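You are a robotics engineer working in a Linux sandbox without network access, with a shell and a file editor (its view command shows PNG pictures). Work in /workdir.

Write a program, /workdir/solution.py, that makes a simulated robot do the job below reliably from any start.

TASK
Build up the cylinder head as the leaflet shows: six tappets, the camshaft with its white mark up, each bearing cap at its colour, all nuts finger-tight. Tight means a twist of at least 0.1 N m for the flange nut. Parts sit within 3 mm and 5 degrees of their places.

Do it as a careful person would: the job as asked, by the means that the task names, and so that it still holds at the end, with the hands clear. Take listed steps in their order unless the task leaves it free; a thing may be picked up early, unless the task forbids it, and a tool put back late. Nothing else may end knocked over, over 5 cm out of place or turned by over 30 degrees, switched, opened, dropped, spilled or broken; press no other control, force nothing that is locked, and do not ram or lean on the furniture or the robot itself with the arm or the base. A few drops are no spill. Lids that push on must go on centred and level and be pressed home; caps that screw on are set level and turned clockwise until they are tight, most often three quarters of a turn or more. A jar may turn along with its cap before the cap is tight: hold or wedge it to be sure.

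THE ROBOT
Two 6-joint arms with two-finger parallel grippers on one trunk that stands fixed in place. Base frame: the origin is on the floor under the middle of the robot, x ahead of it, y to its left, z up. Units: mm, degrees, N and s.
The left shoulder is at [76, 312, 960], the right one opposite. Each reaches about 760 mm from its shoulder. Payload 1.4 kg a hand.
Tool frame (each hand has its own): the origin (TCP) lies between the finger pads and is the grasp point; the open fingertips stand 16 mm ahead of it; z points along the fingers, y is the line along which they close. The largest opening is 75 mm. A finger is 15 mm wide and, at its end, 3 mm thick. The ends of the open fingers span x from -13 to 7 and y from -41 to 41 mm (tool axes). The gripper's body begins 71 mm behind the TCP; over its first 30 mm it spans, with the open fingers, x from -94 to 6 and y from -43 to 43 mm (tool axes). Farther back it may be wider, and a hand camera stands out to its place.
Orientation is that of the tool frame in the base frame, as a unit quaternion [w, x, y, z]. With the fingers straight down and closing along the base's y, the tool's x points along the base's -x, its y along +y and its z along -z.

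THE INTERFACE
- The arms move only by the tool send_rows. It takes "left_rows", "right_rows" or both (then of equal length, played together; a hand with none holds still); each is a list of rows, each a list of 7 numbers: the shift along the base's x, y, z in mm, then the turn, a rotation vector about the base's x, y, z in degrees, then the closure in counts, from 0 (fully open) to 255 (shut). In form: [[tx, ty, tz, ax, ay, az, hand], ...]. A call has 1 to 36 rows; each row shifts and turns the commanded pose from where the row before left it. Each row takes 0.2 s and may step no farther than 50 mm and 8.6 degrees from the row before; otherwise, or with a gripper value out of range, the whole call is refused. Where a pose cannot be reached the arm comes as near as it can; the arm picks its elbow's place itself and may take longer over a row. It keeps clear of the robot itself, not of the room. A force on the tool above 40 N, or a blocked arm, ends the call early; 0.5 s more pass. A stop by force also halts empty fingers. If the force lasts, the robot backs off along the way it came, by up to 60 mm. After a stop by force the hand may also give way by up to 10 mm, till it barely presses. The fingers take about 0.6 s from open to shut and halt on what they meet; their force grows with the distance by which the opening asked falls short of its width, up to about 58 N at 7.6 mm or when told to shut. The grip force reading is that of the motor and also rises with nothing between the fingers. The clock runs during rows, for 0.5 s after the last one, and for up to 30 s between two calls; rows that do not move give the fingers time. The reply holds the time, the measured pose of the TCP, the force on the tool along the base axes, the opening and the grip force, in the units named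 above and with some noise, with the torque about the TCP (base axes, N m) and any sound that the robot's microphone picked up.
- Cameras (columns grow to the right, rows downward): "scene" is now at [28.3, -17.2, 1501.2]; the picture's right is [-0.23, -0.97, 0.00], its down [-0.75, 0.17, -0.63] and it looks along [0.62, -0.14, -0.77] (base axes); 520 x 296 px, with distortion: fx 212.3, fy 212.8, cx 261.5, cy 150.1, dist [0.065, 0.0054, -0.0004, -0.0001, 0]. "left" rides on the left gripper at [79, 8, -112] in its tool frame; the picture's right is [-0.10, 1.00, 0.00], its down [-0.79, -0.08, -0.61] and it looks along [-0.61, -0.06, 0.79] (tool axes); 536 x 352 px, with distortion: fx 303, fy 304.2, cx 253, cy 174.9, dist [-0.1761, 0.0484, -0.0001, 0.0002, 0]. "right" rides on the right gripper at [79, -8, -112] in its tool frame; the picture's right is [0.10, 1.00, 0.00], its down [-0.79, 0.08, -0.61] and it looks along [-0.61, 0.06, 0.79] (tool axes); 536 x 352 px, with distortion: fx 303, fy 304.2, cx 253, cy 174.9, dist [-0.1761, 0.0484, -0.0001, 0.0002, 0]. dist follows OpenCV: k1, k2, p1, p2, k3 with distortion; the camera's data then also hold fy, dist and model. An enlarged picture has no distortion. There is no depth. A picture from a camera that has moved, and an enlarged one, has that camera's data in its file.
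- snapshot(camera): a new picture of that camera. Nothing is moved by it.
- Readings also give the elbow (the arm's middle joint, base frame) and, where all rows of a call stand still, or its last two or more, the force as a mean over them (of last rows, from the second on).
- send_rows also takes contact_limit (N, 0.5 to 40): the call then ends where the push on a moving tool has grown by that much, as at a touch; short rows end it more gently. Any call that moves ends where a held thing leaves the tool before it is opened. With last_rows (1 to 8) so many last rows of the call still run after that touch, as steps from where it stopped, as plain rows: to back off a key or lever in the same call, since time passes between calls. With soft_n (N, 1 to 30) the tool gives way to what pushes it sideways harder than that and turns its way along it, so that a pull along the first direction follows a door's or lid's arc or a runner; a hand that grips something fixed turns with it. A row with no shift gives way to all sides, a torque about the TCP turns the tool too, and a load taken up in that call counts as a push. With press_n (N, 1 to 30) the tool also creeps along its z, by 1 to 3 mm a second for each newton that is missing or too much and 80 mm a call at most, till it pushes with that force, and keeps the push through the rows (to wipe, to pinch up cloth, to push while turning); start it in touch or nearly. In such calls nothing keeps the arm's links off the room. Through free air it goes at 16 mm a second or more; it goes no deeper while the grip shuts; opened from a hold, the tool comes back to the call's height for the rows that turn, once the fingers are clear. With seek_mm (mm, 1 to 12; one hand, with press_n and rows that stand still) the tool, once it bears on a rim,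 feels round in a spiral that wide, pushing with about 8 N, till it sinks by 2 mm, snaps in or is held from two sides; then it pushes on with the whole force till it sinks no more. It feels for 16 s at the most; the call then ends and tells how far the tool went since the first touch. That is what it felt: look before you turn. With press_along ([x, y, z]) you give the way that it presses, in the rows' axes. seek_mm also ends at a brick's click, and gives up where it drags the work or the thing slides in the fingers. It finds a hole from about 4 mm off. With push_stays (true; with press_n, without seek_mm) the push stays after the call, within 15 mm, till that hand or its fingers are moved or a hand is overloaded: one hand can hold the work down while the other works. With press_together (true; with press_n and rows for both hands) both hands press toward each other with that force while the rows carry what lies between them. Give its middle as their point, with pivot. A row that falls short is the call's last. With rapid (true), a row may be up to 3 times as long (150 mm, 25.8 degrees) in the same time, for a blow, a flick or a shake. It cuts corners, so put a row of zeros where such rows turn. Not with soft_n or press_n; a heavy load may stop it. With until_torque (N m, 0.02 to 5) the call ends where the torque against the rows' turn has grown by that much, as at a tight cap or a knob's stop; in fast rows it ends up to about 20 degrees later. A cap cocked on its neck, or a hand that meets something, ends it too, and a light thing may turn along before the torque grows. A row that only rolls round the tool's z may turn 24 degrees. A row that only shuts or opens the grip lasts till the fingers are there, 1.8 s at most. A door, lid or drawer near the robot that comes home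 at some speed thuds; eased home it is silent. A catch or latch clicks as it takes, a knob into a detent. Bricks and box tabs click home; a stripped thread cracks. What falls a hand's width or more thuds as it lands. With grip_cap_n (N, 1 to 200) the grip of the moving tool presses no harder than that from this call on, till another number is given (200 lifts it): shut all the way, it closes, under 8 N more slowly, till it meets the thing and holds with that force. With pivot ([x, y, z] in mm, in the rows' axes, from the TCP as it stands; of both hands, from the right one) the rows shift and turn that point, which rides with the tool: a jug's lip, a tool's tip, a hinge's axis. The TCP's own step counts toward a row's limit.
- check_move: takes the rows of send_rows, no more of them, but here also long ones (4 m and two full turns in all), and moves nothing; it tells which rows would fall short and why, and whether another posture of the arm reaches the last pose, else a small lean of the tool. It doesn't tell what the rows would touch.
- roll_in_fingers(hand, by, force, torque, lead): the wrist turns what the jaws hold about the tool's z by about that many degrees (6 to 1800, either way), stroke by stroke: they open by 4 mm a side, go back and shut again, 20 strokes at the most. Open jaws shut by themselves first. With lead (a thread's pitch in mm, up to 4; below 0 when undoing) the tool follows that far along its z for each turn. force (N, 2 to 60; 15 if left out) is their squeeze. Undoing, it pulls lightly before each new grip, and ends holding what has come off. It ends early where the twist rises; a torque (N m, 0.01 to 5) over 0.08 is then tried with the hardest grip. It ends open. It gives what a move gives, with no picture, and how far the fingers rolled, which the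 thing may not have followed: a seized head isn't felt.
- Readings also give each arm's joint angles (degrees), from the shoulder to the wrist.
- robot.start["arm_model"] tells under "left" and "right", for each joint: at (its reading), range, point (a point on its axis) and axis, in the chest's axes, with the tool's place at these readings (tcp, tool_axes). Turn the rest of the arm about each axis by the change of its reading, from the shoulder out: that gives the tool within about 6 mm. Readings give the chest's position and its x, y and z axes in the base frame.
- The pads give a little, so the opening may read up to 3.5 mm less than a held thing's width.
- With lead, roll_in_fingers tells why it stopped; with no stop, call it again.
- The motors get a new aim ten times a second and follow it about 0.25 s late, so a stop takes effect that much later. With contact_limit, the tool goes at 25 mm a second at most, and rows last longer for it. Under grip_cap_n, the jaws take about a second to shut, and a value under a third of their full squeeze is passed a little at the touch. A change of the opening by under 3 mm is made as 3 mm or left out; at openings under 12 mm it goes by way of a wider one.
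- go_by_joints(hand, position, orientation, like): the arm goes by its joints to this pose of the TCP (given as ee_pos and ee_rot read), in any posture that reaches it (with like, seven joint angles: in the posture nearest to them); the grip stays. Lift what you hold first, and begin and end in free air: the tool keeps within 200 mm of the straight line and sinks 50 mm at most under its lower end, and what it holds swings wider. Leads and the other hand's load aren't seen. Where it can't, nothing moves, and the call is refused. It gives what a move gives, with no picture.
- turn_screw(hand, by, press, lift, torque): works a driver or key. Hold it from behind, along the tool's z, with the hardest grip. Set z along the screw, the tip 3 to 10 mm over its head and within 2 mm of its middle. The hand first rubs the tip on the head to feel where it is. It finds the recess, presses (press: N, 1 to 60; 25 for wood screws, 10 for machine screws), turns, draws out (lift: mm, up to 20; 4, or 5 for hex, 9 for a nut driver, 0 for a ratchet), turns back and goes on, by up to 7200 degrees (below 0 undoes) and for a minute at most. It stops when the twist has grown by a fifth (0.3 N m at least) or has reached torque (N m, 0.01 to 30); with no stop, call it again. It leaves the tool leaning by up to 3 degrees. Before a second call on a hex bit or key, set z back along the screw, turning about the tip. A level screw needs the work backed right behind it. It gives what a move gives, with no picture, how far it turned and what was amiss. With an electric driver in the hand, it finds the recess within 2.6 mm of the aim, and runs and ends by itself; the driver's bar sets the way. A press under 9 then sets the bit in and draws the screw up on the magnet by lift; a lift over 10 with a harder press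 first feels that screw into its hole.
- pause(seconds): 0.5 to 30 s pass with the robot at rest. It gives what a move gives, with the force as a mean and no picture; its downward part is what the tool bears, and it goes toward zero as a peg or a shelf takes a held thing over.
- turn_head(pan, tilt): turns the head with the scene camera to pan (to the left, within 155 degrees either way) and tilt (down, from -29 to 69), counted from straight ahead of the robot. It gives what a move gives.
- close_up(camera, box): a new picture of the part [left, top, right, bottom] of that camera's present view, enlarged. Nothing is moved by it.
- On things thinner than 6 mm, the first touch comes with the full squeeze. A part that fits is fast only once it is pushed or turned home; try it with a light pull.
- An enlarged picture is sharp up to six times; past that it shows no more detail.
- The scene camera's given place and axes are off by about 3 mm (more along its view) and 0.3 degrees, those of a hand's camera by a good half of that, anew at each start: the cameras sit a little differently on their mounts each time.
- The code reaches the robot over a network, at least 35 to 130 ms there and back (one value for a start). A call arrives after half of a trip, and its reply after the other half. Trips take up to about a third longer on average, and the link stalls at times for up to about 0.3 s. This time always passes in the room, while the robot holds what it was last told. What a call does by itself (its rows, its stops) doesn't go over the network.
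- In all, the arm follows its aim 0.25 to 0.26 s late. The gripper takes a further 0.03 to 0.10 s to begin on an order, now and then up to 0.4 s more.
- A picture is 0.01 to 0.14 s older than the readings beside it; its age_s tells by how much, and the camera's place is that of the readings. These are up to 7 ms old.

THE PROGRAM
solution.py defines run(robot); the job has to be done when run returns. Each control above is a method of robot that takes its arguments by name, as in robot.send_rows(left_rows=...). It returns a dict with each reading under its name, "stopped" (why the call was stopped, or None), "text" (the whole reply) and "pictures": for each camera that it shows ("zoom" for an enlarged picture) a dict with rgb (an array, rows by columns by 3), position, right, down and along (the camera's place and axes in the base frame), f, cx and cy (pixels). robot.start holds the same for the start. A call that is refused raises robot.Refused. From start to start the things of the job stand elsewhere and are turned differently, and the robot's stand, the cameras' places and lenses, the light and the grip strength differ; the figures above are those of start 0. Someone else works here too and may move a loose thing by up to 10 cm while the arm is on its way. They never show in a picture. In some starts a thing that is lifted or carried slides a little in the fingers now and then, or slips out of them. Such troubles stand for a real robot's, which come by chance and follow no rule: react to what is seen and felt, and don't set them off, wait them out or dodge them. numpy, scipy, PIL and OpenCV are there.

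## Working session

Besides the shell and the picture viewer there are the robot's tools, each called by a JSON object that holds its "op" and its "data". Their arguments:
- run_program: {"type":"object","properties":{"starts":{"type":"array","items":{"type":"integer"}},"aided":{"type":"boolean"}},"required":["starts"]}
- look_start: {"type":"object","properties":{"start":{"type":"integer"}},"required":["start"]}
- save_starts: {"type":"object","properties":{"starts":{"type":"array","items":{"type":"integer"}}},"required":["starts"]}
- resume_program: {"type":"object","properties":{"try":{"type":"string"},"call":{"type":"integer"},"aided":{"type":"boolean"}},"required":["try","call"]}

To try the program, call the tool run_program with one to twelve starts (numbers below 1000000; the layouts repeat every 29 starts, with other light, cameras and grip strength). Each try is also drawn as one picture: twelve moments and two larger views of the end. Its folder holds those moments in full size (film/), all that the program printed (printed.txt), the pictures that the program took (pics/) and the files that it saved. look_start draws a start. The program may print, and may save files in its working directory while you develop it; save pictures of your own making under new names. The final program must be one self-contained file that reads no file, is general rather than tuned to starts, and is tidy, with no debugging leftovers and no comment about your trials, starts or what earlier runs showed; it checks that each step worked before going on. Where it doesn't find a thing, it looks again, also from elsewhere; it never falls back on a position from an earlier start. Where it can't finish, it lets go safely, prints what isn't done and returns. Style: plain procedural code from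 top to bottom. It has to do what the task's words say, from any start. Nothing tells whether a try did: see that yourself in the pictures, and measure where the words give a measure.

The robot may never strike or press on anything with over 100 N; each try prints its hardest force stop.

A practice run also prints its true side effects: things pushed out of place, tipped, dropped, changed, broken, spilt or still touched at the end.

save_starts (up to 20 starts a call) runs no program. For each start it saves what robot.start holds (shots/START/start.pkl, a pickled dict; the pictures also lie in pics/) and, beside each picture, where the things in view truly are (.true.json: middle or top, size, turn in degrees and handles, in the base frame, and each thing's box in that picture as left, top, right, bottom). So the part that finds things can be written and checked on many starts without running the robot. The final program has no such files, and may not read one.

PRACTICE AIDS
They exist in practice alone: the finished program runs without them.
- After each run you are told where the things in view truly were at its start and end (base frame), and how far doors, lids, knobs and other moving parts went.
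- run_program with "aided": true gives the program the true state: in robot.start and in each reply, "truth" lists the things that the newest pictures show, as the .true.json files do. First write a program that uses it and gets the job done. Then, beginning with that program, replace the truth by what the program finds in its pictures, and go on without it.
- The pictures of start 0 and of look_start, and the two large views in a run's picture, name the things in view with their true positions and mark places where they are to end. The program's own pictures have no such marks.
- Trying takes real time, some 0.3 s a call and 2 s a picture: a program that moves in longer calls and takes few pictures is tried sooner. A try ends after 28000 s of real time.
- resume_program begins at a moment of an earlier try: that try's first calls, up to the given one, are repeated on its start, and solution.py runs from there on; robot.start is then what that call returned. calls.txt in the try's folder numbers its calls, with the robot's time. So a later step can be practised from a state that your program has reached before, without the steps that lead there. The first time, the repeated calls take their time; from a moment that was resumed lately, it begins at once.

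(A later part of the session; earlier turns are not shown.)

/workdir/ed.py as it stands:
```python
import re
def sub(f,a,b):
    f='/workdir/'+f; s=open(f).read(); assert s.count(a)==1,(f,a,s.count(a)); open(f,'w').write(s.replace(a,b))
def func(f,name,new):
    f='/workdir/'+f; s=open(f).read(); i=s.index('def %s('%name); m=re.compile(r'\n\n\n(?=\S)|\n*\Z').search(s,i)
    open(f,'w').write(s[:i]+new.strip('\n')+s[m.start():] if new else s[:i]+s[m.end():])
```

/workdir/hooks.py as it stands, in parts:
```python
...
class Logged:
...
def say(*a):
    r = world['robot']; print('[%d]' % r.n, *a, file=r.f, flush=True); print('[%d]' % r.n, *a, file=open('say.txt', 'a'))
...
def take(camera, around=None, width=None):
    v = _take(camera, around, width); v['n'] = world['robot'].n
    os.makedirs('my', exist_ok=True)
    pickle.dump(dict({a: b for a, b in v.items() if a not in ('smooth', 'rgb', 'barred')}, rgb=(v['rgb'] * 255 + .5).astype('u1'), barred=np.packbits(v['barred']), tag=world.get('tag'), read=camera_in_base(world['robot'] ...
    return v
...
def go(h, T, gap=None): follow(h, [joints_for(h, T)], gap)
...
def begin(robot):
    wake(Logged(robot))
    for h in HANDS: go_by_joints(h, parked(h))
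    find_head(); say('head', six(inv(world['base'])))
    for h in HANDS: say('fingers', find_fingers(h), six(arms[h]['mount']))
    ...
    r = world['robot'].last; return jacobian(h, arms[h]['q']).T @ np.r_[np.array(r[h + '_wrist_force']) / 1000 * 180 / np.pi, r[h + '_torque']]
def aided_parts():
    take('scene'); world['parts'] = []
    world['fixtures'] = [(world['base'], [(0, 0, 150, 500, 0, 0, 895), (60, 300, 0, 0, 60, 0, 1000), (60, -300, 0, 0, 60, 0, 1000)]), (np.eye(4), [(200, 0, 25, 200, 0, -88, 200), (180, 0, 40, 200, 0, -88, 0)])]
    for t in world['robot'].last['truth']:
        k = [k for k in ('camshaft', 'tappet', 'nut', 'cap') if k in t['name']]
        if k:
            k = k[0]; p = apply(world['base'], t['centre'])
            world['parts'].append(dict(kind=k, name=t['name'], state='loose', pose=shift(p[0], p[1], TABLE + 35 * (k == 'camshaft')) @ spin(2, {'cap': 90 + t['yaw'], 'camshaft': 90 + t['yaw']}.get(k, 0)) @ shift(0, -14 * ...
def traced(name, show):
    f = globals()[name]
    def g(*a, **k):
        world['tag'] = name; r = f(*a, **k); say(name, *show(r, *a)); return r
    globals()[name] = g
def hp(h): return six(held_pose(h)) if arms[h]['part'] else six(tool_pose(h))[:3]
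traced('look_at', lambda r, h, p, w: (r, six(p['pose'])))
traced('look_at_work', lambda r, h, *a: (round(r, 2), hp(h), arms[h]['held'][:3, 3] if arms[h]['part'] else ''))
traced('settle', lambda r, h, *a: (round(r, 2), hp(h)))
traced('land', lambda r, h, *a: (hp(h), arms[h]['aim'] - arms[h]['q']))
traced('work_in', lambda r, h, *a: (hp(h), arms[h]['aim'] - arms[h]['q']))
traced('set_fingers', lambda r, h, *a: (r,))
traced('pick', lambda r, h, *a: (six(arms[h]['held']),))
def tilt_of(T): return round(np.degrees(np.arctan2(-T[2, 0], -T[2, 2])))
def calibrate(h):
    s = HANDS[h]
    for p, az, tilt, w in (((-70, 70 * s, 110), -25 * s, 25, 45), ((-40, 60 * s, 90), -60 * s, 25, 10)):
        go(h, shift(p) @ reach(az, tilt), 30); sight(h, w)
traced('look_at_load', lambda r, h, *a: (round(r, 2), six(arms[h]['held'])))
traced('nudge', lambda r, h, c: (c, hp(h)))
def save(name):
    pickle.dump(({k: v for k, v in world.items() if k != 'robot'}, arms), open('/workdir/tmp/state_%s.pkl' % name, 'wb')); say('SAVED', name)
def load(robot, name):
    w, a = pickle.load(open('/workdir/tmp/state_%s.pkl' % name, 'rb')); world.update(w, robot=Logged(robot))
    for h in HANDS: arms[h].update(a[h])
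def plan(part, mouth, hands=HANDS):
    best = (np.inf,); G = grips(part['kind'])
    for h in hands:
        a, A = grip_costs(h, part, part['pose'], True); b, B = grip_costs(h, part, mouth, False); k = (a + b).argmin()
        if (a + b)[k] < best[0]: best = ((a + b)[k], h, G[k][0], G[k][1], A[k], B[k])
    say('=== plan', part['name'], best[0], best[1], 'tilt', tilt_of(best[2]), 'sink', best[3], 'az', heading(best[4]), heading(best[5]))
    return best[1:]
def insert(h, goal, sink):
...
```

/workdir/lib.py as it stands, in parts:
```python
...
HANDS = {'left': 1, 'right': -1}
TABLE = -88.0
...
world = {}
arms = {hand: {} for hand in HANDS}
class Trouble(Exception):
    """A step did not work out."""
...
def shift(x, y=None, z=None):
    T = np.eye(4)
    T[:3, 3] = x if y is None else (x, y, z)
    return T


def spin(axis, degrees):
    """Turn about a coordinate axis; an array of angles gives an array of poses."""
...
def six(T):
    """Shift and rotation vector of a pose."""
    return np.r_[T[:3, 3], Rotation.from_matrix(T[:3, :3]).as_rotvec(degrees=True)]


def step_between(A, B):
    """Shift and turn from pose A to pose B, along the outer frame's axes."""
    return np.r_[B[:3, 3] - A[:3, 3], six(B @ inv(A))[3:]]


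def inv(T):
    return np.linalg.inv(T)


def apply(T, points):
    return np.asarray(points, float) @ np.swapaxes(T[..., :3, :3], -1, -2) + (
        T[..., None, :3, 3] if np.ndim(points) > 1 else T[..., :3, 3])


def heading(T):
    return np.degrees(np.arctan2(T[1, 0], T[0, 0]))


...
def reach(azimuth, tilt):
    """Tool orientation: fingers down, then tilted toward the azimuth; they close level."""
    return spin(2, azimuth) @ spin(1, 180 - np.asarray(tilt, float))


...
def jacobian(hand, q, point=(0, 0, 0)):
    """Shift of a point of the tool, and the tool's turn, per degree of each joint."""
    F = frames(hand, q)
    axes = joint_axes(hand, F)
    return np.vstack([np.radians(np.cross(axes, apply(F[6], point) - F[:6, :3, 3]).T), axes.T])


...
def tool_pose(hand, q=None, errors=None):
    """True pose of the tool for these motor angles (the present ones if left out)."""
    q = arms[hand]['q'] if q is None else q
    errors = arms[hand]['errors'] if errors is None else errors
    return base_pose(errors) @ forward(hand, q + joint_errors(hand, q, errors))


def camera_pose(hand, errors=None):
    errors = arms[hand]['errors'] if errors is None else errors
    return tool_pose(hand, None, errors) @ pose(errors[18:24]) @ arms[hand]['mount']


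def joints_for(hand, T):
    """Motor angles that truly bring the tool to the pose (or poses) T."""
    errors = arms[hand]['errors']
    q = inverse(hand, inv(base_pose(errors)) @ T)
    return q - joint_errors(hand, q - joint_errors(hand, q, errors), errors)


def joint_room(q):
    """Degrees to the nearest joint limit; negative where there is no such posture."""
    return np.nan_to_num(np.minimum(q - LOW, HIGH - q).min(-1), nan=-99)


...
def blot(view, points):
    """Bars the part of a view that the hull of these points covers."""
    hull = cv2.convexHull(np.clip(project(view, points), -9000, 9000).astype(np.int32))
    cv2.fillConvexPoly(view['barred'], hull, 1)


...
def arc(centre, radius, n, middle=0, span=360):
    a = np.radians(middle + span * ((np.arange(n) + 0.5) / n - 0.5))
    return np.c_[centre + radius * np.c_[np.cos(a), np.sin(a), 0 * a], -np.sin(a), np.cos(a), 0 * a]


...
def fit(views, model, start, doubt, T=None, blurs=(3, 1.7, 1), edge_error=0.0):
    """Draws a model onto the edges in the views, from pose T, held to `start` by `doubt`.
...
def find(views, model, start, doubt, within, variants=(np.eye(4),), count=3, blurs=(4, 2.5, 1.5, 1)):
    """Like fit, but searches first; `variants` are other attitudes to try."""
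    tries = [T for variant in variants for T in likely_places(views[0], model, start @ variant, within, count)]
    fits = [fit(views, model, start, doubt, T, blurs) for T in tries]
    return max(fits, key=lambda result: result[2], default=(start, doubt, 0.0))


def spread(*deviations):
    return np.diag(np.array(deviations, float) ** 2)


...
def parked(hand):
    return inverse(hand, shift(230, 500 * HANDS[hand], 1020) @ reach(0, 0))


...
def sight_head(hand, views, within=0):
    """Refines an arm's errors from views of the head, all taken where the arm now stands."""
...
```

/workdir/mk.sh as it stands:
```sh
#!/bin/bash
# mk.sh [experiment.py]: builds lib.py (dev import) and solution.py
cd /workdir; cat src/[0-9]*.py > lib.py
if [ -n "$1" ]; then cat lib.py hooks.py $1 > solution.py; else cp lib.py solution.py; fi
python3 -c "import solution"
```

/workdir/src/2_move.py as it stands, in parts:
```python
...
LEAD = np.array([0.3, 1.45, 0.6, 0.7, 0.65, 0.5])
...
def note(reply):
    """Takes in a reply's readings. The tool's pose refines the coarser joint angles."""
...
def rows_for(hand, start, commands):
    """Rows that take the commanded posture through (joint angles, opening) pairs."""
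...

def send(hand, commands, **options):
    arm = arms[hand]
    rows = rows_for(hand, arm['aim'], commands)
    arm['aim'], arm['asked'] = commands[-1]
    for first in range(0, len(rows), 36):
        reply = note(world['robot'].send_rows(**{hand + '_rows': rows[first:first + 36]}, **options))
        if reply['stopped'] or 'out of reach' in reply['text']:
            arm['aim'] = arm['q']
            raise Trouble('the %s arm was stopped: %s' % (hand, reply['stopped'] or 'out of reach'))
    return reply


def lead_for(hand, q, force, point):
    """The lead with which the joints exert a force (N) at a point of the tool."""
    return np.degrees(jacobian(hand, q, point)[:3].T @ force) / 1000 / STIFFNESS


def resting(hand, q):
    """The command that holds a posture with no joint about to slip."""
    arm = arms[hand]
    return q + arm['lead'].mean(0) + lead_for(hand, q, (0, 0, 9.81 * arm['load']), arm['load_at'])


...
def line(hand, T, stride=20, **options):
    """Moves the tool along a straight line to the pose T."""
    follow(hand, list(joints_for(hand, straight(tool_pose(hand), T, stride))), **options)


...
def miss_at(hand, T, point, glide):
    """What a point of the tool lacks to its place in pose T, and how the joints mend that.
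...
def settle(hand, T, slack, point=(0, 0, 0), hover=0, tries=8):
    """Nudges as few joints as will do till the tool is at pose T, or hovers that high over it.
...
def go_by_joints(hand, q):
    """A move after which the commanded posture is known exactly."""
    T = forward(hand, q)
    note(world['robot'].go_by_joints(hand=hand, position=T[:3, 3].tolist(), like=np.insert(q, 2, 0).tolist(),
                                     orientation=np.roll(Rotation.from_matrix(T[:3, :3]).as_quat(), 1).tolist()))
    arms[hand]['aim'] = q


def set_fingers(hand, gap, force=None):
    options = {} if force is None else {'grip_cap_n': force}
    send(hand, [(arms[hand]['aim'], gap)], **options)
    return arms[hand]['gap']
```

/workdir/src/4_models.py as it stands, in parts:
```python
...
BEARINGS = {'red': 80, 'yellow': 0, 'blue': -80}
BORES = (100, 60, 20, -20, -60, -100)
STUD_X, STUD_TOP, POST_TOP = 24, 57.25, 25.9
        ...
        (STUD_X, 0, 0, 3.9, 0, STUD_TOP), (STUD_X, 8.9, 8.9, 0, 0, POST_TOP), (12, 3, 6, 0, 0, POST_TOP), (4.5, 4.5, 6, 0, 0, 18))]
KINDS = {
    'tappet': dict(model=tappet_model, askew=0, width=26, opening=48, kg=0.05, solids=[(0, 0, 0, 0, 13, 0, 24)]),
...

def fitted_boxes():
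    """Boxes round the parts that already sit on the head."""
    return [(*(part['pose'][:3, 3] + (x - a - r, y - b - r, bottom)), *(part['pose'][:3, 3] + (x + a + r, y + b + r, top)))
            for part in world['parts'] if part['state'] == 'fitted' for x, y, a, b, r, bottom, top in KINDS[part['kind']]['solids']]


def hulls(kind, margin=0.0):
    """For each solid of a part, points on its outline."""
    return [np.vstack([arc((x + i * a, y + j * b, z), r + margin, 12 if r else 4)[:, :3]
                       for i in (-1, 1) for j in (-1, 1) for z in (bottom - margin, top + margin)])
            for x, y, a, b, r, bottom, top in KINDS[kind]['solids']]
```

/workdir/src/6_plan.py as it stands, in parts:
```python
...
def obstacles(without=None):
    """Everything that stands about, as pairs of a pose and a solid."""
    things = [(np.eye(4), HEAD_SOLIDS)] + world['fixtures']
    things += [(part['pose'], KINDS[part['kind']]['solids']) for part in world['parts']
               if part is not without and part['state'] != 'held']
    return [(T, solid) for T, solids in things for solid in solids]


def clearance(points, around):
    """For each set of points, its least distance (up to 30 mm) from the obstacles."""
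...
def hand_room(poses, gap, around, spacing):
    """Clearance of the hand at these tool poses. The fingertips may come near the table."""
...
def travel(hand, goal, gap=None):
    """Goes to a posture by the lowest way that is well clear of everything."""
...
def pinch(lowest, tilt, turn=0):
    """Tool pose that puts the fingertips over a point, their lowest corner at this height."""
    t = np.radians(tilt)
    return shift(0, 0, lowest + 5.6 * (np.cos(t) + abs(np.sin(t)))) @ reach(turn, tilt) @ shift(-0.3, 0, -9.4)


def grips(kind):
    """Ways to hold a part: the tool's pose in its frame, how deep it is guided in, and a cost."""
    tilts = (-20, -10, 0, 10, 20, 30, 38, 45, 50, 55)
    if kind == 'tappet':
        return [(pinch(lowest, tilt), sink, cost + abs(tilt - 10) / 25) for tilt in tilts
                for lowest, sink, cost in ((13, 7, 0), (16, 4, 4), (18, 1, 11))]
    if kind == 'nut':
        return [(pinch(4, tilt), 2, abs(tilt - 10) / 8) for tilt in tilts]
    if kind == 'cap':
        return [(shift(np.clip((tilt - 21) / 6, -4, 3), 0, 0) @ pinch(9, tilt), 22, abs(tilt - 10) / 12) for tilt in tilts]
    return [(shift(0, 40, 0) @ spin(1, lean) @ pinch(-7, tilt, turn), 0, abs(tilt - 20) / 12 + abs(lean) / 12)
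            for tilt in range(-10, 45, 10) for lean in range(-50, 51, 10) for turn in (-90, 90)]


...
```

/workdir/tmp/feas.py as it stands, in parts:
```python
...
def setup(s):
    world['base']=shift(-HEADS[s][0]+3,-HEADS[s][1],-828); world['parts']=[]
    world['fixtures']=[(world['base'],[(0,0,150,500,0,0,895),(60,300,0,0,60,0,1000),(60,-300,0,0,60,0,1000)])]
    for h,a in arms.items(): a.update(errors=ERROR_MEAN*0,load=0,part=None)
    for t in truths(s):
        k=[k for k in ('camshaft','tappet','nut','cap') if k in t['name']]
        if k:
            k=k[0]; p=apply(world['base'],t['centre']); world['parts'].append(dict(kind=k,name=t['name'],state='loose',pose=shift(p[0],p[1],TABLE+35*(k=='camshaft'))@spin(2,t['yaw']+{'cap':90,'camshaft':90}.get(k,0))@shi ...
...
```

```bash
cd /workdir; python3 - <<'E'
from ed import *
func('src/2_move.py','send','''
def send(hand, commands, **options):
    """Runs the commands. True if they ended at the torque that was asked for."""
    arm = arms[hand]
    rows = rows_for(hand, arm['aim'], commands)
    arm['aim'], arm['asked'] = commands[-1]
    for first in range(0, len(rows), 36):
        reply = note(world['robot'].send_rows(**{hand + '_rows': rows[first:first + 36]}, **options))
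        if reply['stopped'] or 'out of reach' in reply['text']:
            arm['aim'] = arm['read']
            if 'until_torque' in options and 'torque' in str(reply['stopped']):
                return True
            raise Trouble('the %s arm was stopped: %s' % (hand, reply['stopped'] or 'out of reach'))
        if arm['part'] and arm['gap'] < 0.6 * KINDS[arm['part']['kind']]['width']:
            raise Trouble('the %s has slipped out' % arm['part']['name'])
    return False
''')
func('src/2_move.py','follow','''
def follow(hand, path, gap=None, free=True, rest=1, regrip=None, **options):
    """Follows a path of motor angles; in free air it also learns each joint's lead.

    The fingers go to `regrip` before the arm starts, or to `gap` while it moves."""
    arm = arms[hand]
    if (joint_room(np.array(path)) < 1).any():
        raise Trouble('the %s arm cannot reach that far' % hand)
    ways = np.diff([arm['q']] + list(path), axis=0)
    commands = [resting(hand, q) + np.clip(way / 0.05, -1, 1) * (arm['lead'][1] - arm['lead'][0]) / 2 for q, way in zip(path, ways)]
    gap = next(value for value in (regrip, gap, arm['asked']) if value is not None)
    ended = send(hand, [(q, gap) for q in [arm['aim']] * (regrip is not None) + commands + commands[-1:] * rest], **options)
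    for j in np.flatnonzero(np.abs(ways[-3:].sum(0)) > 1.5) if free else ():
        arm['lead'][int(ways[-1, j] > 0), j] += np.clip(0.3 * (path[-1][j] - arm['q'][j]), -0.25, 0.25)
    usual = np.array([-LEAD, LEAD])
    arm['lead'] = np.clip(arm['lead'], usual - 0.9 * LEAD, usual + 0.9 * LEAD)
    return ended
''')
s=open('src/4_models.py').read()
i=s.index("KINDS = {"); j=s.index("def fitted_boxes")
s=s[:i]+'''# askew: doubt about a found part's turn; width: where it is gripped; opening, squeeze: of the fingers, to take it;
# mouth: its height as it starts into its place; seat: its height in its place.
KINDS = {
    'tappet': dict(model=tappet_model, askew=0, width=26, opening=48, squeeze=40, kg=0.05, mouth=0, seat=-13.2,
                   solids=[(0, 0, 0, 0, 13, 0, 24)]),
    'nut': dict(model=nut_model, askew=20, width=13, opening=34, squeeze=40, kg=0.01, mouth=STUD_TOP, seat=44.1,
                solids=[(0, 0, 0, 0, 7, 0, 11), (0, 0, 0, 0, 8.5, 0, 3)]),
    'cap': dict(model=cap_model, askew=6, width=12, opening=40, squeeze=40, kg=0.04, mouth=STUD_TOP, seat=26,
                solids=[(0, 0, 15, 6, 0, 0, 18), (24, 0, 9, 9, 0, 0, 18), (-24, 0, 9, 9, 0, 0, 18)]),
    'camshaft': dict(model=camshaft_model, askew=2, width=22, opening=56, squeeze=200, kg=0.8, mouth=30, seat=26,
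                     solids=[(0, 6, 9, 128, 0, -11, 11), (0, 141, 16, 8, 0, -16, 16)]
                     + [(0, 139, a, 3.5, 0, -b, b) for a, b in ((27.5, 14), (23.5, 23.5), (14, 28.5))]
                     + [(0, y, 12, 1.5, 0, -13, 13) for y in (-8, 8)]
                     + [(x, y, 15, 5.6, 0, -16, top) for y, x, top in zip(BORES, (0, 0, -2, -2, 2, 2), (21, 21, 15, 15, 15, 15))]),
}
ROUND = ('tappet', 'nut')


'''+s[j:]
open('src/4_models.py','w').write(s)

s=open('src/6_plan.py').read()
i=s.index("def grips(kind)")
s=s[:i]+'''TILTS = (-20, -10, 0, 10, 20, 30, 38, 45, 50, 55)
# How deep a part is guided into its place before it is let go, and what it costs to make do with less.
SINKS = {'tappet': ((7, 0), (4, 4), (1, 11)), 'nut': ((2, 0),), 'cap': ((22, 0), (14, 4)), 'camshaft': ((4, 0),)}


def grips(kind):
    """Ways to hold a part: the tool's pose in its frame, how deep it is guided in, and a cost."""
    if kind == 'tappet':
        return [(pinch(lowest, tilt), sink, cost + abs(tilt - 10) / 25) for tilt in TILTS
                for lowest, (sink, cost) in zip((13, 16, 18), SINKS[kind])]
    if kind == 'nut':
        return [(pinch(4, tilt), 2, abs(tilt - 10) / 8) for tilt in TILTS]
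    if kind == 'cap':
        return [(shift(np.clip((tilt - 21) / 6, -4, 3), 0, 0) @ pinch(9, tilt), sink, cost + abs(tilt - 10) / 12)
                for tilt in TILTS for sink, cost in SINKS[kind]]
    return [(shift(0, 40, 0) @ spin(1, lean) @ pinch(-7, tilt, turn), 4, abs(tilt - 20) / 12 + abs(lean) / 12)
            for tilt in range(-10, 45, 10) for lean in range(-50, 51, 10) for turn in (-90, 90)]


def pose_costs(hand, poses, gap, around, spacing, rise):
    """How awkward tool poses are, by the joints' and the hand's room; inf where they can't be had."""
    cost = np.full(poses.shape[:-2], np.inf)
    joints = np.minimum(joint_room(joints_for(hand, poses)), joint_room(joints_for(hand, shift(0, 0, rise) @ poses)) + 3)
    if (joints > 5).any():
        room = hand_room(poses[joints > 5], gap, around, spacing)
        cost[joints > 5] = np.where(room > 0.5, 12 / np.maximum(room, 0.5), np.inf) + 40 / joints[joints > 5]
    return cost


def attitudes(kind, task):
    """Turns under which a part may be taken, put down or fitted, with their costs."""
    if kind == 'camshaft':
        ways = [(0, 0, 0)]
    elif kind == 'cap':
        ways = [(end + askew, 0, abs(askew) / 4) for end in (0, 180) for askew in ((0, -15, 15, -30, 30) if task == 'take' else (0,))]
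    else:
        leans = (0, -4, 4) if (kind, task) == ('tappet', 'fit') else (0,)
        ways = [(turn, lean, abs(lean) / 2) for turn in range(0, 360, 10) for lean in leans]
    turn, lean, cost = np.array(ways, float).T
    return spin(2, turn) @ spin(0, lean), cost


def grip_costs(hand, part, T, task, ways):
    """For each way to hold a part at pose T, its least cost and the part's turn for that."""
    kind, (turns, extra) = KINDS[part['kind']], attitudes(part['kind'], task)
    poses = np.array([shift(0, 0, -sink * (task == 'fit')) @ T @ turns @ grip for grip, sink, _ in ways])
    if task == 'fit':
        cost = pose_costs(hand, poses, kind['width'], obstacles(part), 2, 20) + extra + [[way[2]] for way in ways]
    else:
        cost = pose_costs(hand, poses, kind['opening'], obstacles(part), 6, 25) + extra
    return cost.min(1), turns[cost.argmin(1)]


def free_spots(part):
    """Poses at which a part could wait on the table, the roomiest first."""
    grid = apply(world['base'], [(x, y, 0) for x in range(270, 560, 45) for y in range(-330, 331, 55)])
    grid[:, 2] = TABLE
    ring = arc((0, 0, 0), 35 if part['kind'] == 'cap' else 15, 8)[:, :3]
    around = obstacles(part)
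    room = np.array([clearance((spot + ring)[None], around)[0] for spot in grid])
    spots = sorted(grid[room > 25], key=lambda spot: np.linalg.norm(apply(inv(world['base']), spot)[:2] * (1, 0.6) - (370, 0)))
    return [shift(spot) @ spin(2, turn) for spot in spots[:14] for turn in ((0, 45, 90, 135) if part['kind'] == 'cap' else (0,))]


def route(parts, mouth):
    """The easiest way to bring one of the parts to the pose `mouth`.

    Returns the part, the hand, the part's turn in the grip, the grip, and a spot on the table
    where it has to be put down for another grip, if there is need of that."""
    ways = grips(parts[0]['kind'])
    fitting = {hand: grip_costs(hand, parts[0], mouth, 'fit', ways)[0] for hand in HANDS}
    taking = [(part, hand, *grip_costs(hand, part, part['pose'], 'take', ways)) for part in parts for hand in HANDS]
    options = [((costs + fitting[hand])[k], part, hand, turns[k], ways[k][0], None)
               for part, hand, costs, turns in taking for k in [(costs + fitting[hand]).argmin()]]
    if min(option[0] for option in options) > min(costs.min() for costs in fitting.values()) + 11 and parts[0]['kind'] != 'camshaft':
        for spot in free_spots(parts[0]):
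            there = {hand: grip_costs(hand, parts[0], spot, 'put', ways)[0] for hand in HANDS}
            onward = 4 + min((there[hand] + fitting[hand]).min() for hand in HANDS)
            options += [((costs + there[hand])[k] + onward, part, hand, turns[k], ways[k][0], spot)
                        for part, hand, costs, turns in taking if not part.get('moved') for k in [(costs + there[hand]).argmin()]]
    cost, *best = min(options, key=lambda option: option[0])
    if not np.isfinite(cost):
        raise Trouble('no hand can bring the %s to its place' % parts[0]['name'])
    return best
'''
open('src/6_plan.py','w').write(s)
E
cat > src/7_handle.py <<'E'


# ---------------------------------------------------------------- taking and placing

def held_pose(hand):
    return tool_pose(hand) @ arms[hand]['held']


def tool_for(hand, T, height=0):
    """The tool pose that brings the held part to pose T, or that high over it."""
    return shift(0, 0, height) @ T @ inv(arms[hand]['held'])


def middle(part, T):
    return apply(T, (0, 20, 0) if part['kind'] == 'camshaft' else (0, 0, KINDS[part['kind']]['solids'][0][6] / 2))


def views_of(hand, part, T, width):
    if part['kind'] == 'camshaft':
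        return [take(hand, middle(part, T), width + 40), take(hand)]
    return [take(hand, middle(part, T), width)]


def turns_of(kind):
    askew = KINDS[kind]['askew']
    return [spin(2, turn) for turn in ((0, -askew, askew) if askew else (0,))]


def look_at(hand, part, within):
    """Finds a loose part again with the hand's camera."""
    kind, start = KINDS[part['kind']], part['pose']
    doubt = spread(within, within, 3, 1, 3 if part['kind'] == 'camshaft' else 1, kind['askew'] or 0.01)
    T, _, support = find(views_of(hand, part, start, 70 + 2 * within), kind['model'], start, doubt, within, turns_of(part['kind']))
    if support < 0.35:
        raise Trouble('the %s is not where it was' % part['name'])
    part['pose'] = shift(T[:3, 3] - start[:3, 3]) @ start if part['kind'] in ROUND else T
    return support


def look_at_load(hand, views, doubt):
    """Measures how the part sits in the fingers."""
    arm = arms[hand]
    kind, start = arm['part']['kind'], views[0]['tool'] @ arm['held']
    twist = {'tappet': 0.01, 'nut': 15}.get(kind, doubt)
    T, _, support = find([dict(view, barred=0 * view['barred']) for view in views], KINDS[kind]['model'], start,
                         spread(*[doubt] * 5, twist), 2 + 2 * doubt, turns_of(kind) if kind == 'nut' else (np.eye(4),), blurs=(3, 2, 1.3, 1))
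    if support > 0.3:
        arm['held'] = inv(views[0]['tool']) @ T @ spin(2, -heading(inv(start) @ T) * (kind in ROUND))
    return support


def look_at_work(hand, wide=False, doubt=0.7):
    """Sights the part in the fingers, and the head round it."""
    arm = arms[hand]
    part = arm['part']
    views = views_of(hand, part, shift(0, 0, -6) @ held_pose(hand), 100)
    look_at_load(hand, views, doubt)
    if wide and len(views) == 1:
        views.append(take(hand))
    for view, hull in itertools.product(views, hulls(part['kind'], 1)):
        blot(view, apply(held_pose(hand), hull))
    return sight_head(hand, views[::-1], 5 * wide)


def hold(hand, part):
    arms[hand].update(part=part, load=KINDS[part['kind']]['kg'] if part else 0)


def pick(hand, part, turn, grip):
    """Takes a part. `grip` is the tool's pose in the part's frame once that is turned by `turn`."""
    arm, kind = arms[hand], KINDS[part['kind']]
    travel(hand, joints_for(hand, shift(0, 0, 30) @ part['pose'] @ turn @ grip), kind['opening'])
    look_at(hand, part, 15)
    line(hand, part['pose'] @ turn @ grip, 6)
    look_at(hand, part, 3)
    settle(hand, part['pose'] @ turn @ grip, (1.8, 1.8, 1.5, 2.5, 2.5, 5), (0, 0, 9), tries=4)
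    if abs(set_fingers(hand, 0, kind['squeeze']) - kind['width']) > 5:
        raise Trouble('the fingers have missed the %s' % part['name'])
    off = (inv(tool_pose(hand)) @ part['pose'] @ turn @ grip @ shift(0, 0, 9))[:3, 3]
    arm['held'] = shift(off[0], 0, off[2] - 9) @ inv(grip)
    arm['load_at'] = middle(part, arm['held'])
    part['state'] = 'held'
    hold(hand, part)
    line(hand, shift(0, 0, 30) @ tool_pose(hand), 8, free=False)
    look_at_load(hand, views_of(hand, part, held_pose(hand), 70), 1.5)


def let_go(hand, gap):
    """Takes the strain off the arm, opens the fingers and draws them up."""
    arm = arms[hand]
    part = arm['part']
    part.update(pose=held_pose(hand), state='loose')
    hold(hand, None)
    rest = resting(hand, arm['q'])
    send(hand, [(rest, 0)] * 3 + [(rest, gap)] * 3)
    follow(hand, rising(hand, arm['q'], 8)[1:5], free=False)


def put_down(hand, spot):
    """Stands the held part on the table."""
    arm = arms[hand]
    part = arm['part']
    cost, turns = grip_costs(hand, part, spot, 'put', [(inv(arm['held']), 0, 0)])
    if not np.isfinite(cost[0]):
        raise Trouble('the %s cannot be put down' % part['name'])
    travel(hand, joints_for(hand, tool_for(hand, spot @ turns[0], 25)))
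    look_at_load(hand, views_of(hand, part, held_pose(hand), 70), 2)
    line(hand, tool_for(hand, spot @ turns[0], -4), 4, free=False, rest=2)
    let_go(hand, KINDS[part['kind']]['opening'])
    part.update(pose=shift(*part['pose'][:2, 3], TABLE) @ spin(2, heading(part['pose'])), moved=True)


def align(hand, goal, hover):
    """Brings the held part to where the shoulder alone would lower it onto the pose `goal`."""
    arm = arms[hand]
    slack = np.array({'cap': (0.6, 0.6, 3, 2.5, 2.5, 1.2), 'camshaft': (1.5, 0.5, 4, 0.7, 1.5, 1)}.get(arm['part']['kind'], (0.6, 0.6, 3, 2.5, 2.5, 15)))
    for _ in range(3):
        settle(hand, tool_for(hand, goal), slack, arm['held'][:3, 3], hover, 4)
        look_at_work(hand)
        miss = miss_at(hand, tool_for(hand, goal), arm['held'][:3, 3], True)[0] + (0, 0, hover, 0, 0, 0)
        if np.linalg.norm(miss / slack) < 1.4:
            return


def land(hand, height):
    """Lowers the held part toward a height by the shoulder alone; the other joints stay stuck."""
    arm = arms[hand]
    rate = jacobian(hand, arm['q'], arm['held'][:3, 3])[2, 1]
    change = np.eye(6)[1] * (height - held_pose(hand)[2, 3]) / rate
    follow(hand, [arm['q'] + change * k / 4 for k in range(1, 5)], free=False, rest=2)


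def work_in(hand, T, force, sway):
    """Bears down toward tool pose T and pushes round in a widening circle, so that the part finds its way."""
    arm = arms[hand]
    q = joints_for(hand, T)
    centre = resting(hand, q) + np.eye(6)[1] * (arm['lead'][1, 1] - arm['lead'][0, 1]) / 2
    pushes = [(size * np.cos(k), size * np.sin(k), -force) for k, size in enumerate(np.linspace(*sway, 19))]
    send(hand, [(centre + lead_for(hand, q, push, arm['held'][:3, 3]), arm['asked']) for push in pushes + [(0, 0, -force)] * 2])


def attitude_for(hand, mouth):
    """The pose in which the part, as it is now held, best starts into its place, and how deep it can be guided."""
    arm = arms[hand]
    ways = [(inv(arm['held']), sink, cost) for sink, cost in SINKS[arm['part']['kind']] + ((-2, 30),)]
    costs, turns = grip_costs(hand, arm['part'], mouth, 'fit', ways)
    if not np.isfinite(costs.min()):
        raise Trouble('the %s sits askew in the fingers' % arm['part']['name'])
    return mouth @ turns[costs.argmin()], ways[costs.argmin()][1]


def insert(hand, mouth):
    """Guides the held part into its place from the pose `mouth` on, and lets it go."""
    arm = arms[hand]
    kind = arm['part']['kind']
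    for _ in range(3):
        goal, sink = attitude_for(hand, mouth)
        before = arm['held']
        travel(hand, joints_for(hand, tool_for(hand, goal, 35)))
        look_at_work(hand, True, 2)
        if np.abs(step_between(before, arm['held'])).max() < 4:
            break
    depth, hover = max(3, min(sink, 6)), 10 if kind == 'camshaft' else 5
    for attempt in range(3):
        line(hand, tool_for(hand, goal, hover + 2), 5, free=attempt == 0)
        look_at_work(hand, True)
        align(hand, goal, hover)
        land(hand, mouth[2, 3] - depth - 1)
        look_at_work(hand)
        for sway in ((0.8, 1.5), (1.4, 2.2)):
            if held_pose(hand)[2, 3] > mouth[2, 3] - depth + 1.5:
                work_in(hand, tool_for(hand, goal, -depth), 0.5, sway)
                look_at_work(hand)
        if held_pose(hand)[2, 3] < mouth[2, 3] - min(sink - 1, 2):
            break
    else:
        raise Trouble('the %s does not go in' % arm['part']['name'])
    if held_pose(hand)[2, 3] > mouth[2, 3] - sink + 5:
        line(hand, tool_for(hand, goal, -sink), 4, free=False)
    let_go(hand, KINDS[kind]['width'] + (12 if kind == 'camshaft' else 6))


def inspect(hand, part, T, heights):
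    """Measures a part on the head, near pose T or these heights over it."""
    kind = KINDS[part['kind']]
    views = views_of(hand, part, shift(0, 0, max(heights) / 2) @ T, 100)
    masked = [dict(view, barred=view['barred'].copy()) for view in views]
    for view, hull in itertools.product(masked, hulls(part['kind'], 1)):
        blot(view, np.vstack([apply(shift(0, 0, height) @ T, hull) for height in (0, max(heights))]))
    sight_head(hand, masked[::-1])
    views = [dict(view, pose=camera_pose(hand)) for view in views]
    doubt = {'camshaft': spread(1, 2, 2, 1, 5, 1), 'cap': spread(0.5, 0.5, 3, 2, 4, 1)}.get(part['kind'], spread(0.5, 0.5, 3, 2, 2, kind['askew'] or 0.01))
    fits = [fit(views, kind['model'], shift(0, 0, height) @ T @ turn, doubt, blurs=(8, 5, 3, 1.7, 1))
            for height in heights for turn in (turns_of('nut') if part['kind'] == 'nut' else (np.eye(4),))]
    found, _, support = max(fits, key=lambda result: result[2])
    if support < 0.3:
        raise Trouble('the %s is not to be seen in its place' % part['name'])
    return found
E
cat > src/8_nuts.py <<'E'


# ---------------------------------------------------------------- turning the nuts
# The fingers hold the nut while the whole hand swings round the stud, stroke by stroke.

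PITCH, NUT_OPENING = 1.25, 28


def stroke_for(part):
    """The hand, its grip and the first and last azimuth of the longest stroke round a nut."""
    x, y = part['place']
    around = [(T, solid) for T, solid in obstacles(part) if solid[:2] != (x, y) or solid[6] != STUD_TOP]
    azimuths, options = np.arange(170, -171, -5.0), []
    for hand, tilt in itertools.product(HANDS, TILTS):
        poses = shift(x, y, KINDS['nut']['seat']) @ spin(2, azimuths) @ pinch(4, tilt)
        ok = np.minimum(joint_room(joints_for(hand, poses)), joint_room(joints_for(hand, shift(0, 0, 14) @ poses))) > 6
        for lift in (0, 7):
            if ok.any():
                ok[ok] = hand_room(shift(0, 0, lift) @ poses[ok], NUT_OPENING, around, 3) > 2
        for clear, run in itertools.groupby(zip(azimuths, ok), key=lambda pair: pair[1]):
            run = [azimuth for azimuth, _ in run]
            spare = run[0] - run[-1]
            span = min(spare // 60 * 60, 120) or spare
            if clear and span >= 35:
                first = (run[0] + run[-1] + span) / 2
                options.append((span + min(spare - span, 30) / 2 - 0.7 * abs(tilt - 10), hand, pinch(4, tilt), first, first - span))
    if not options:
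        raise Trouble('no hand can turn the %s' % part['name'])
    return max(options, key=lambda option: option[0])[1:]


def tighten(part):
    """Runs a nut down its stud until it stands on the cap and resists the fingers."""
    hand, grip, first, last = stroke_for(part)
    arm, seat = arms[hand], KINDS['nut']['seat']
    park(other(hand))

    def at(azimuth, height):
        return shift(*part['place'], height) @ spin(2, azimuth) @ grip

    def swing(start, end, height, stride, **options):
        azimuths = np.linspace(start, end, int(np.ceil(abs(end - start) / stride)) + 1)[1:]
        return follow(hand, list(joints_for(hand, at(azimuths, height))), **options)

    def measure(heights):
        part['pose'] = inspect(hand, part, shift(*part['place'], seat), [height - seat for height in heights])
        return part['pose'][2, 3]

    travel(hand, joints_for(hand, at(first, STUD_TOP + 20)), NUT_OPENING)
    sight_head(hand, [take(hand)], 6)
    height = measure(np.arange(seat, STUD_TOP, 2.5))
    line(hand, at(first, height), 5)
    resisted, unseen = 0, np.inf
    for _ in range(int(4500 / (first - last))):
        if unseen >= 350 or height < seat + 1:
            height, unseen = measure([height]), 0
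        if resisted >= 2 and height < seat + 0.7:
            follow(hand, rising(hand, arm['q'], 8)[1:5], free=False)
            return
        settle(hand, at(first, height), (3, 3, 2.5, 5, 5, 12), (0, 0, 9), tries=2)
        gently = height - PITCH * (first - last) / 360 < seat + 0.3
        stopped = swing(first, last, height, 4 if gently else 7, free=False, regrip=0, grip_cap_n=40, **({'until_torque': 0.2} if gently else {}))
        resisted += stopped
        reached = heading(tool_pose(hand) @ inv(grip)) if stopped else last
        height, unseen = max(seat, height - PITCH * (first - reached) / 360), unseen + first - last
        swing(min(reached, first - 1), first, height, 7, regrip=NUT_OPENING)
    raise Trouble('the %s does not become tight' % part['name'])
E
cat > src/9_job.py <<'E'


# ---------------------------------------------------------------- the job

def other(hand):
    return 'right' if hand == 'left' else 'left'


def park(hand):
    if np.abs(arms[hand]['q'] - parked(hand)).max() > 8:
        travel(hand, parked(hand))


def get_bearings(hand):
    """Learns an arm's errors from two looks at the head."""
    s = HANDS[hand]
    for place, azimuth, within in (((-70, 70 * s, 110), -25 * s, 45), ((-40, 60 * s, 90), -60 * s, 10)):
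        follow(hand, [joints_for(hand, shift(place) @ reach(azimuth, 25))], 30)
        if sight_head(hand, [take(hand)], within) < 0.4:
            raise Trouble('the %s hand does not see the head' % hand)


def fit_part(name, place):
    """Fetches a part of this name and fits it at a place (x, y) on the head."""
    for _ in range(3):
        parts = [part for part in world['parts'] if part['name'] == name and part['state'] == 'loose']
        if not parts:
            raise Trouble('no %s is in sight' % name)
        kind = KINDS[parts[0]['kind']]
        part, hand, turn, grip, spot = route(parts, shift(*place, kind['mouth']))
        park(other(hand))
        pick(hand, part, turn, grip)
        if spot is None:
            break
        put_down(hand, spot)
    insert(hand, shift(*place, kind['mouth']))
    seated = shift(*place, kind['seat'])
    part['pose'] = inspect(hand, part, seated, np.arange(0, kind['mouth'] - kind['seat'] + 1, 3))
    part.update(state='fitted', place=place)
    return part
E
python3 - <<'E'
from ed import *
func('src/6_plan.py','rising','''
def rising(hand, q, stride=20):
    """Postures ever higher than q: straight up while the arm is long enough, then by the shoulder."""
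    path = [q]
    for _ in range(12):
        up = joints_for(hand, shift(0, 0, stride) @ tool_pose(hand, path[-1]))
        path.append(up if joint_room(up) > 3 else path[-1] - (0, stride / 8, 0, 0, 0, 0))
    return path
''')
s=open('hooks.py').read()
s=s[:s.index('def aided_parts')]+'''def aided_parts():
    take('scene'); world['parts'] = []
    world['fixtures'] = [(world['base'], [(0, 0, 172, 500, 0, 0, 860), (60, 300, 0, 0, 60, 0, 1000), (60, -300, 0, 0, 60, 0, 1000)])]
    for t in world['robot'].last['truth']:
        k = [k for k in ('cradle', 'leaflet', 'camshaft', 'tappet', 'nut', 'cap') if k in t['name']]
        if k:
            k = k[0]; p = apply(world['base'], t['centre'])
            if k == 'leaflet': world['fixtures'].append((shift(p[0], p[1], TABLE) @ spin(2, 90 + t['yaw']), [(0, 0, 55 - 12 * i, 200, 0, 0, 68 * (i + 1)) for i in range(4)]))
            elif k == 'cradle': world['fixtures'].append((shift(p[0], p[1], TABLE) @ spin(2, 90 + t['yaw']), [(0, 0, 22, 100, 0, 0, 8), (0, 80, 22, 6, 0, 0, 34), (0, -80, 22, 6, 0, 0, 34)]))
            elif p[2] < -30: world['parts'].append(dict(kind=k, name=t['name'].split('-')[0] + ' cap' if k == 'cap' else k, state='loose', pose=shift(p[0], p[1], TABLE + 35 * (k == 'camshaft')) @ spin(2, {'cap': 90 + t['yaw'], 'camshaft': 90 + t['yaw']}.get(k, 0)) @ shift(0, -14 * (k == 'camshaft'), 0)))
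def traced(name, show):
    f = globals()[name]
    def g(*a, **k):
        world['tag'] = name; t0 = time.process_time(); r = f(*a, **k); say(name, *show(r, *a), *['cpu %.0f' % (time.process_time() - t0)] * (time.process_time() - t0 > 3)); return r
    globals()[name] = g
def hp(h): return six(shift(held_pose(h)[:3, 3]) @ held_pose(h) @ shift(0, 0, 0) @ inv(shift(held_pose(h)[:3, 3])) @ spin(2, -heading(held_pose(h)) * (arms[h]['part']['kind'] != 'camshaft'))) if arms[h]['part'] else six(tool_pose(h))[:3]
def hp(h):
    if not arms[h]['part']: return tool_pose(h)[:3, 3]
    T = held_pose(h); return six(T @ spin(2, -heading(T) if arms[h]['part']['kind'] in ROUND else -180 * (abs(heading(T)) > 90)))
def tilt_of(T): return round(np.degrees(np.arctan2(-T[2, 0], -T[2, 2])))
traced('look_at', lambda r, h, p, w: (round(r, 2), six(p['pose'])))
traced('look_at_work', lambda r, h, *a: (round(r, 2), hp(h)))
traced('look_at_load', lambda r, h, *a: (round(r, 2), arms[h]['held'][:3, 3]))
traced('settle', lambda r, h, *a: (round(r, 2), hp(h)))
traced('land', lambda r, h, *a: (hp(h), arms[h]['aim'] - arms[h]['q']))
traced('work_in', lambda r, h, *a: (hp(h), arms[h]['aim'] - arms[h]['q']))
traced('set_fingers', lambda r, h, *a: (r,))
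traced('pick', lambda r, h, *a: (six(inv(arms[h]['held'])),))
traced('let_go', lambda r, h, *a: ())
traced('inspect', lambda r, *a: (six(r),))
traced('route', lambda r, ps, m: ('=====', r[0]['name'], r[0]['pose'][:2, 3].round(), '->', m[:2, 3], r[1], 'az', round(heading(r[0]['pose'] @ r[2] @ r[3] @ spin(1, 180))), 'tilt', tilt_of(r[3]), 'via', None if r[4] is None else r[4][:2, 3].round()))
traced('attitude_for', lambda r, h, m: ('az', round(heading(r[0])), 'sink', r[1]))
traced('stroke_for', lambda r, p: ('=====', r[0], tilt_of(r[1]), r[2:]))
def save(name):
    pickle.dump(({k: v for k, v in world.items() if k != 'robot'}, arms), open('/workdir/tmp/state_%s.pkl' % name, 'wb')); say('SAVED', name)
def load(robot, name):
    w, a = pickle.load(open('/workdir/tmp/state_%s.pkl' % name, 'rb')); world.update(w, robot=Logged(robot))
    for h in HANDS: arms[h].update(a[h])
def attempt(f, *a):
    for k in range(2):
        try: return f(*a)
        except Trouble as e:
            say('TROUBLE', e)
            for h in HANDS:
                if arms[h]['part']: arms[h]['part']['state'] = 'loose'; hold(h, None); send(h, [(arms[h]['aim'], 40)] * 3)
                try: follow(h, rising(h, arms[h]['q'])[1:5], free=False); park(h)
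                except Trouble as e: say('TROUBLE again', e)
                go_by_joints(h, parked(h))
            note(world['robot'].pause(seconds=0.5)); note(world['robot'].turn_head(pan=0, tilt=57)); take('scene', (0, 0, 0), 500)
            fitted = [p for p in world['parts'] if p['state'] == 'fitted']; aided_parts(); world['parts'] += fitted
'''
open('hooks.py','w').write(s)
E
cat > exp_n.py <<'E'
def run(robot):
    begin(robot); aided_parts()
    for h in HANDS: get_bearings(h); park(h)
    for y in BORES: attempt(fit_part, 'tappet', (0, y))
    attempt(fit_part, 'camshaft', (0, 0))
    for c, y in BEARINGS.items(): attempt(fit_part, c + ' cap', (0, y))
    for h in HANDS: park(h)
    take('scene', (0, 0, 0), 300); save('capped%d' % round(inv(world['base'])[0, 3]))
    for y, x in ((80, 24), (0, -24)):
        nut = attempt(fit_part, 'nut', (x, y))
        if nut: attempt(tighten, nut)
    for h in HANDS: park(h)
    take('scene', (0, 0, 0), 300)
E
./mk.sh exp_n.py; python3 - <<'E'
import json
for t in json.load(open('/workdir/shots/3/pics/000_scene.true.json'))['things']:
    if 'leaf' in t['name'] or 'cradle' in t['name']: print(t)
E
```

```text
(no output)
```

```bash
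cd /workdir
wc -l solution.py src/*.py; python3 - <<'E'
import json,glob
for f in sorted(glob.glob('/workdir/shots/*/pics/000_scene.true.json'))[:8]:
  for t in json.load(open(f))['things']:
    if 'leaf' in t['name'] or 'cradle' in t['name']: print(f[15:18],{k:v for k,v in t.items() if k!='box'})
E
cat > tmp/r.py <<'E'
from tmp.feas import *
for s in (3,0,8):
    setup(s); t0=time.time()
    world['fixtures']=[(world['base'],[(0,0,172,500,0,0,860),(60,300,0,0,60,0,1000),(60,-300,0,0,60,0,1000)])]
    for kind,places in (('tappet',[(0,y) for y in BORES]),('camshaft',[(0,0)]),('cap',[(0,80),(0,0),(0,-80)]),('nut',[(x,y) for y in (80,0,-80) for x in (24,-24)])):
      for pl in places:
        m=shift(*pl,KINDS[kind]['mouth']); o=''
        for k in range(2):
          ps=[p for p in world['parts'] if p['kind']==kind and p['state']=='loose']
          try: p,h,turn,g,spot=route(ps,m)
          except Trouble as e: o+=str(e); break
          o+=' %s %s t%d'%(p['pose'][:2,3].round(),h,tilt_of(g))
          if spot is None: p.update(state='fitted',pose=shift(*pl,KINDS[kind]['seat']),place=pl); break
          p.update(pose=spot,moved=True)
        if kind=='nut' and p['state']=='fitted':
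            try: r=stroke_for(p); o+=' | %s %d %s'%(r[0],tilt_of(r[1]),r[2:])
            except Trouble as e: o+=str(e)
        print(s,kind,pl,o,'%.0fs'%(time.time()-t0))
E
./py tmp/r.py
```

```text
  1376 solution.py
   187 src/1_kin.py
   173 src/2_move.py
   201 src/3_see.py
   143 src/4_models.py
    81 src/5_survey.py
   183 src/6_plan.py
   198 src/7_handle.py
    67 src/8_nuts.py
    40 src/9_job.py
  2649 total
0/p {'name': 'camshaft cradle', 'centre': [428.0, -356.0, 757.0], 'size': [200.0, 44.0, 34.0], 'yaw': -94.0, 'tilt': 0, 'foot_top_z': [740.0, 774.0]}
3 tappet (0, 100)  [ 82. 344.] left t45 2s
3 tappet (0, 60)  [-126.  286.] left t10 3s
3 tappet (0, 20)  [ -6. 227.] left t45 5s
3 tappet (0, -20)  [-94. 422.] left t30 [-120.   60.] right t45 11s
3 tappet (0, -60)  [131. 241.] left t45 12s
3 tappet (0, -100) no hand can bring the bucket tappet to its place 16s
3 camshaft (0, 0)  [-117. -203.] left t30 16s
3 cap (0, 80)  [  19. -235.] right t45 16s
3 cap (0, 0)  [  15. -447.] right t30 16s
3 cap (0, -80)  [ 105. -232.] right t30 16s
3 nut (24, 80)  [ 25. 271.] left t30 | left 30 (np.float64(-40.0), np.float64(-85.0)) 17s
3 nut (-24, 80)  [-47. 295.] left t20 | left 20 (np.float64(30.0), np.float64(-30.0)) 18s
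3 nut (24, 0)  [-112.  207.] left t38 | right 50 (np.float64(90.0), np.float64(-30.0)) 18s
3 nut (-24, 0)  [-167.  282.] left t30 | right 30 (np.float64(92.5), np.float64(-27.5)) 19s
3 nut (24, -80)  [-214.  247.] right t30 | right 38 (np.float64(82.5), np.float64(-37.5)) 19s
3 nut (-24, -80)  [-235.  332.] left t38 | right 20 (np.float64(87.5), np.float64(-32.5)) 20s
0 tappet (0, 100)  [ 13. 246.] left t55 1s
0 tappet (0, 60)  [-30. 340.] left t45 1s
0 tappet (0, 20)  [-103.  227.] left t50 2s
0 tappet (0, -20)  [-42. 245.] left t55 2s
0 tappet (0, -60)  [-126.  431.] left t30 [-183.   50.] right t45 5s
0 tappet (0, -100)  [ 71. 223.] left t50 [-183.   50.] right t55 7s
0 camshaft (0, 0)  [-205. -306.] right t30 7s
0 cap (0, 80)  [ -91. -375.] right t55 7s
0 cap (0, 0)  [ 122. -253.] right t55 8s
Traceback (most recent call last):
  File "/workdir/tmp/r.py", line 10, in <module>
    try: p,h,turn,g,spot=route(ps,m)
                         ~~~~~^^^^^^
  File "/workdir/lib.py", line 954, in route
    ways = grips(parts[0]['kind'])
                 ~~~~~^^^
IndexError: list index out of range
```

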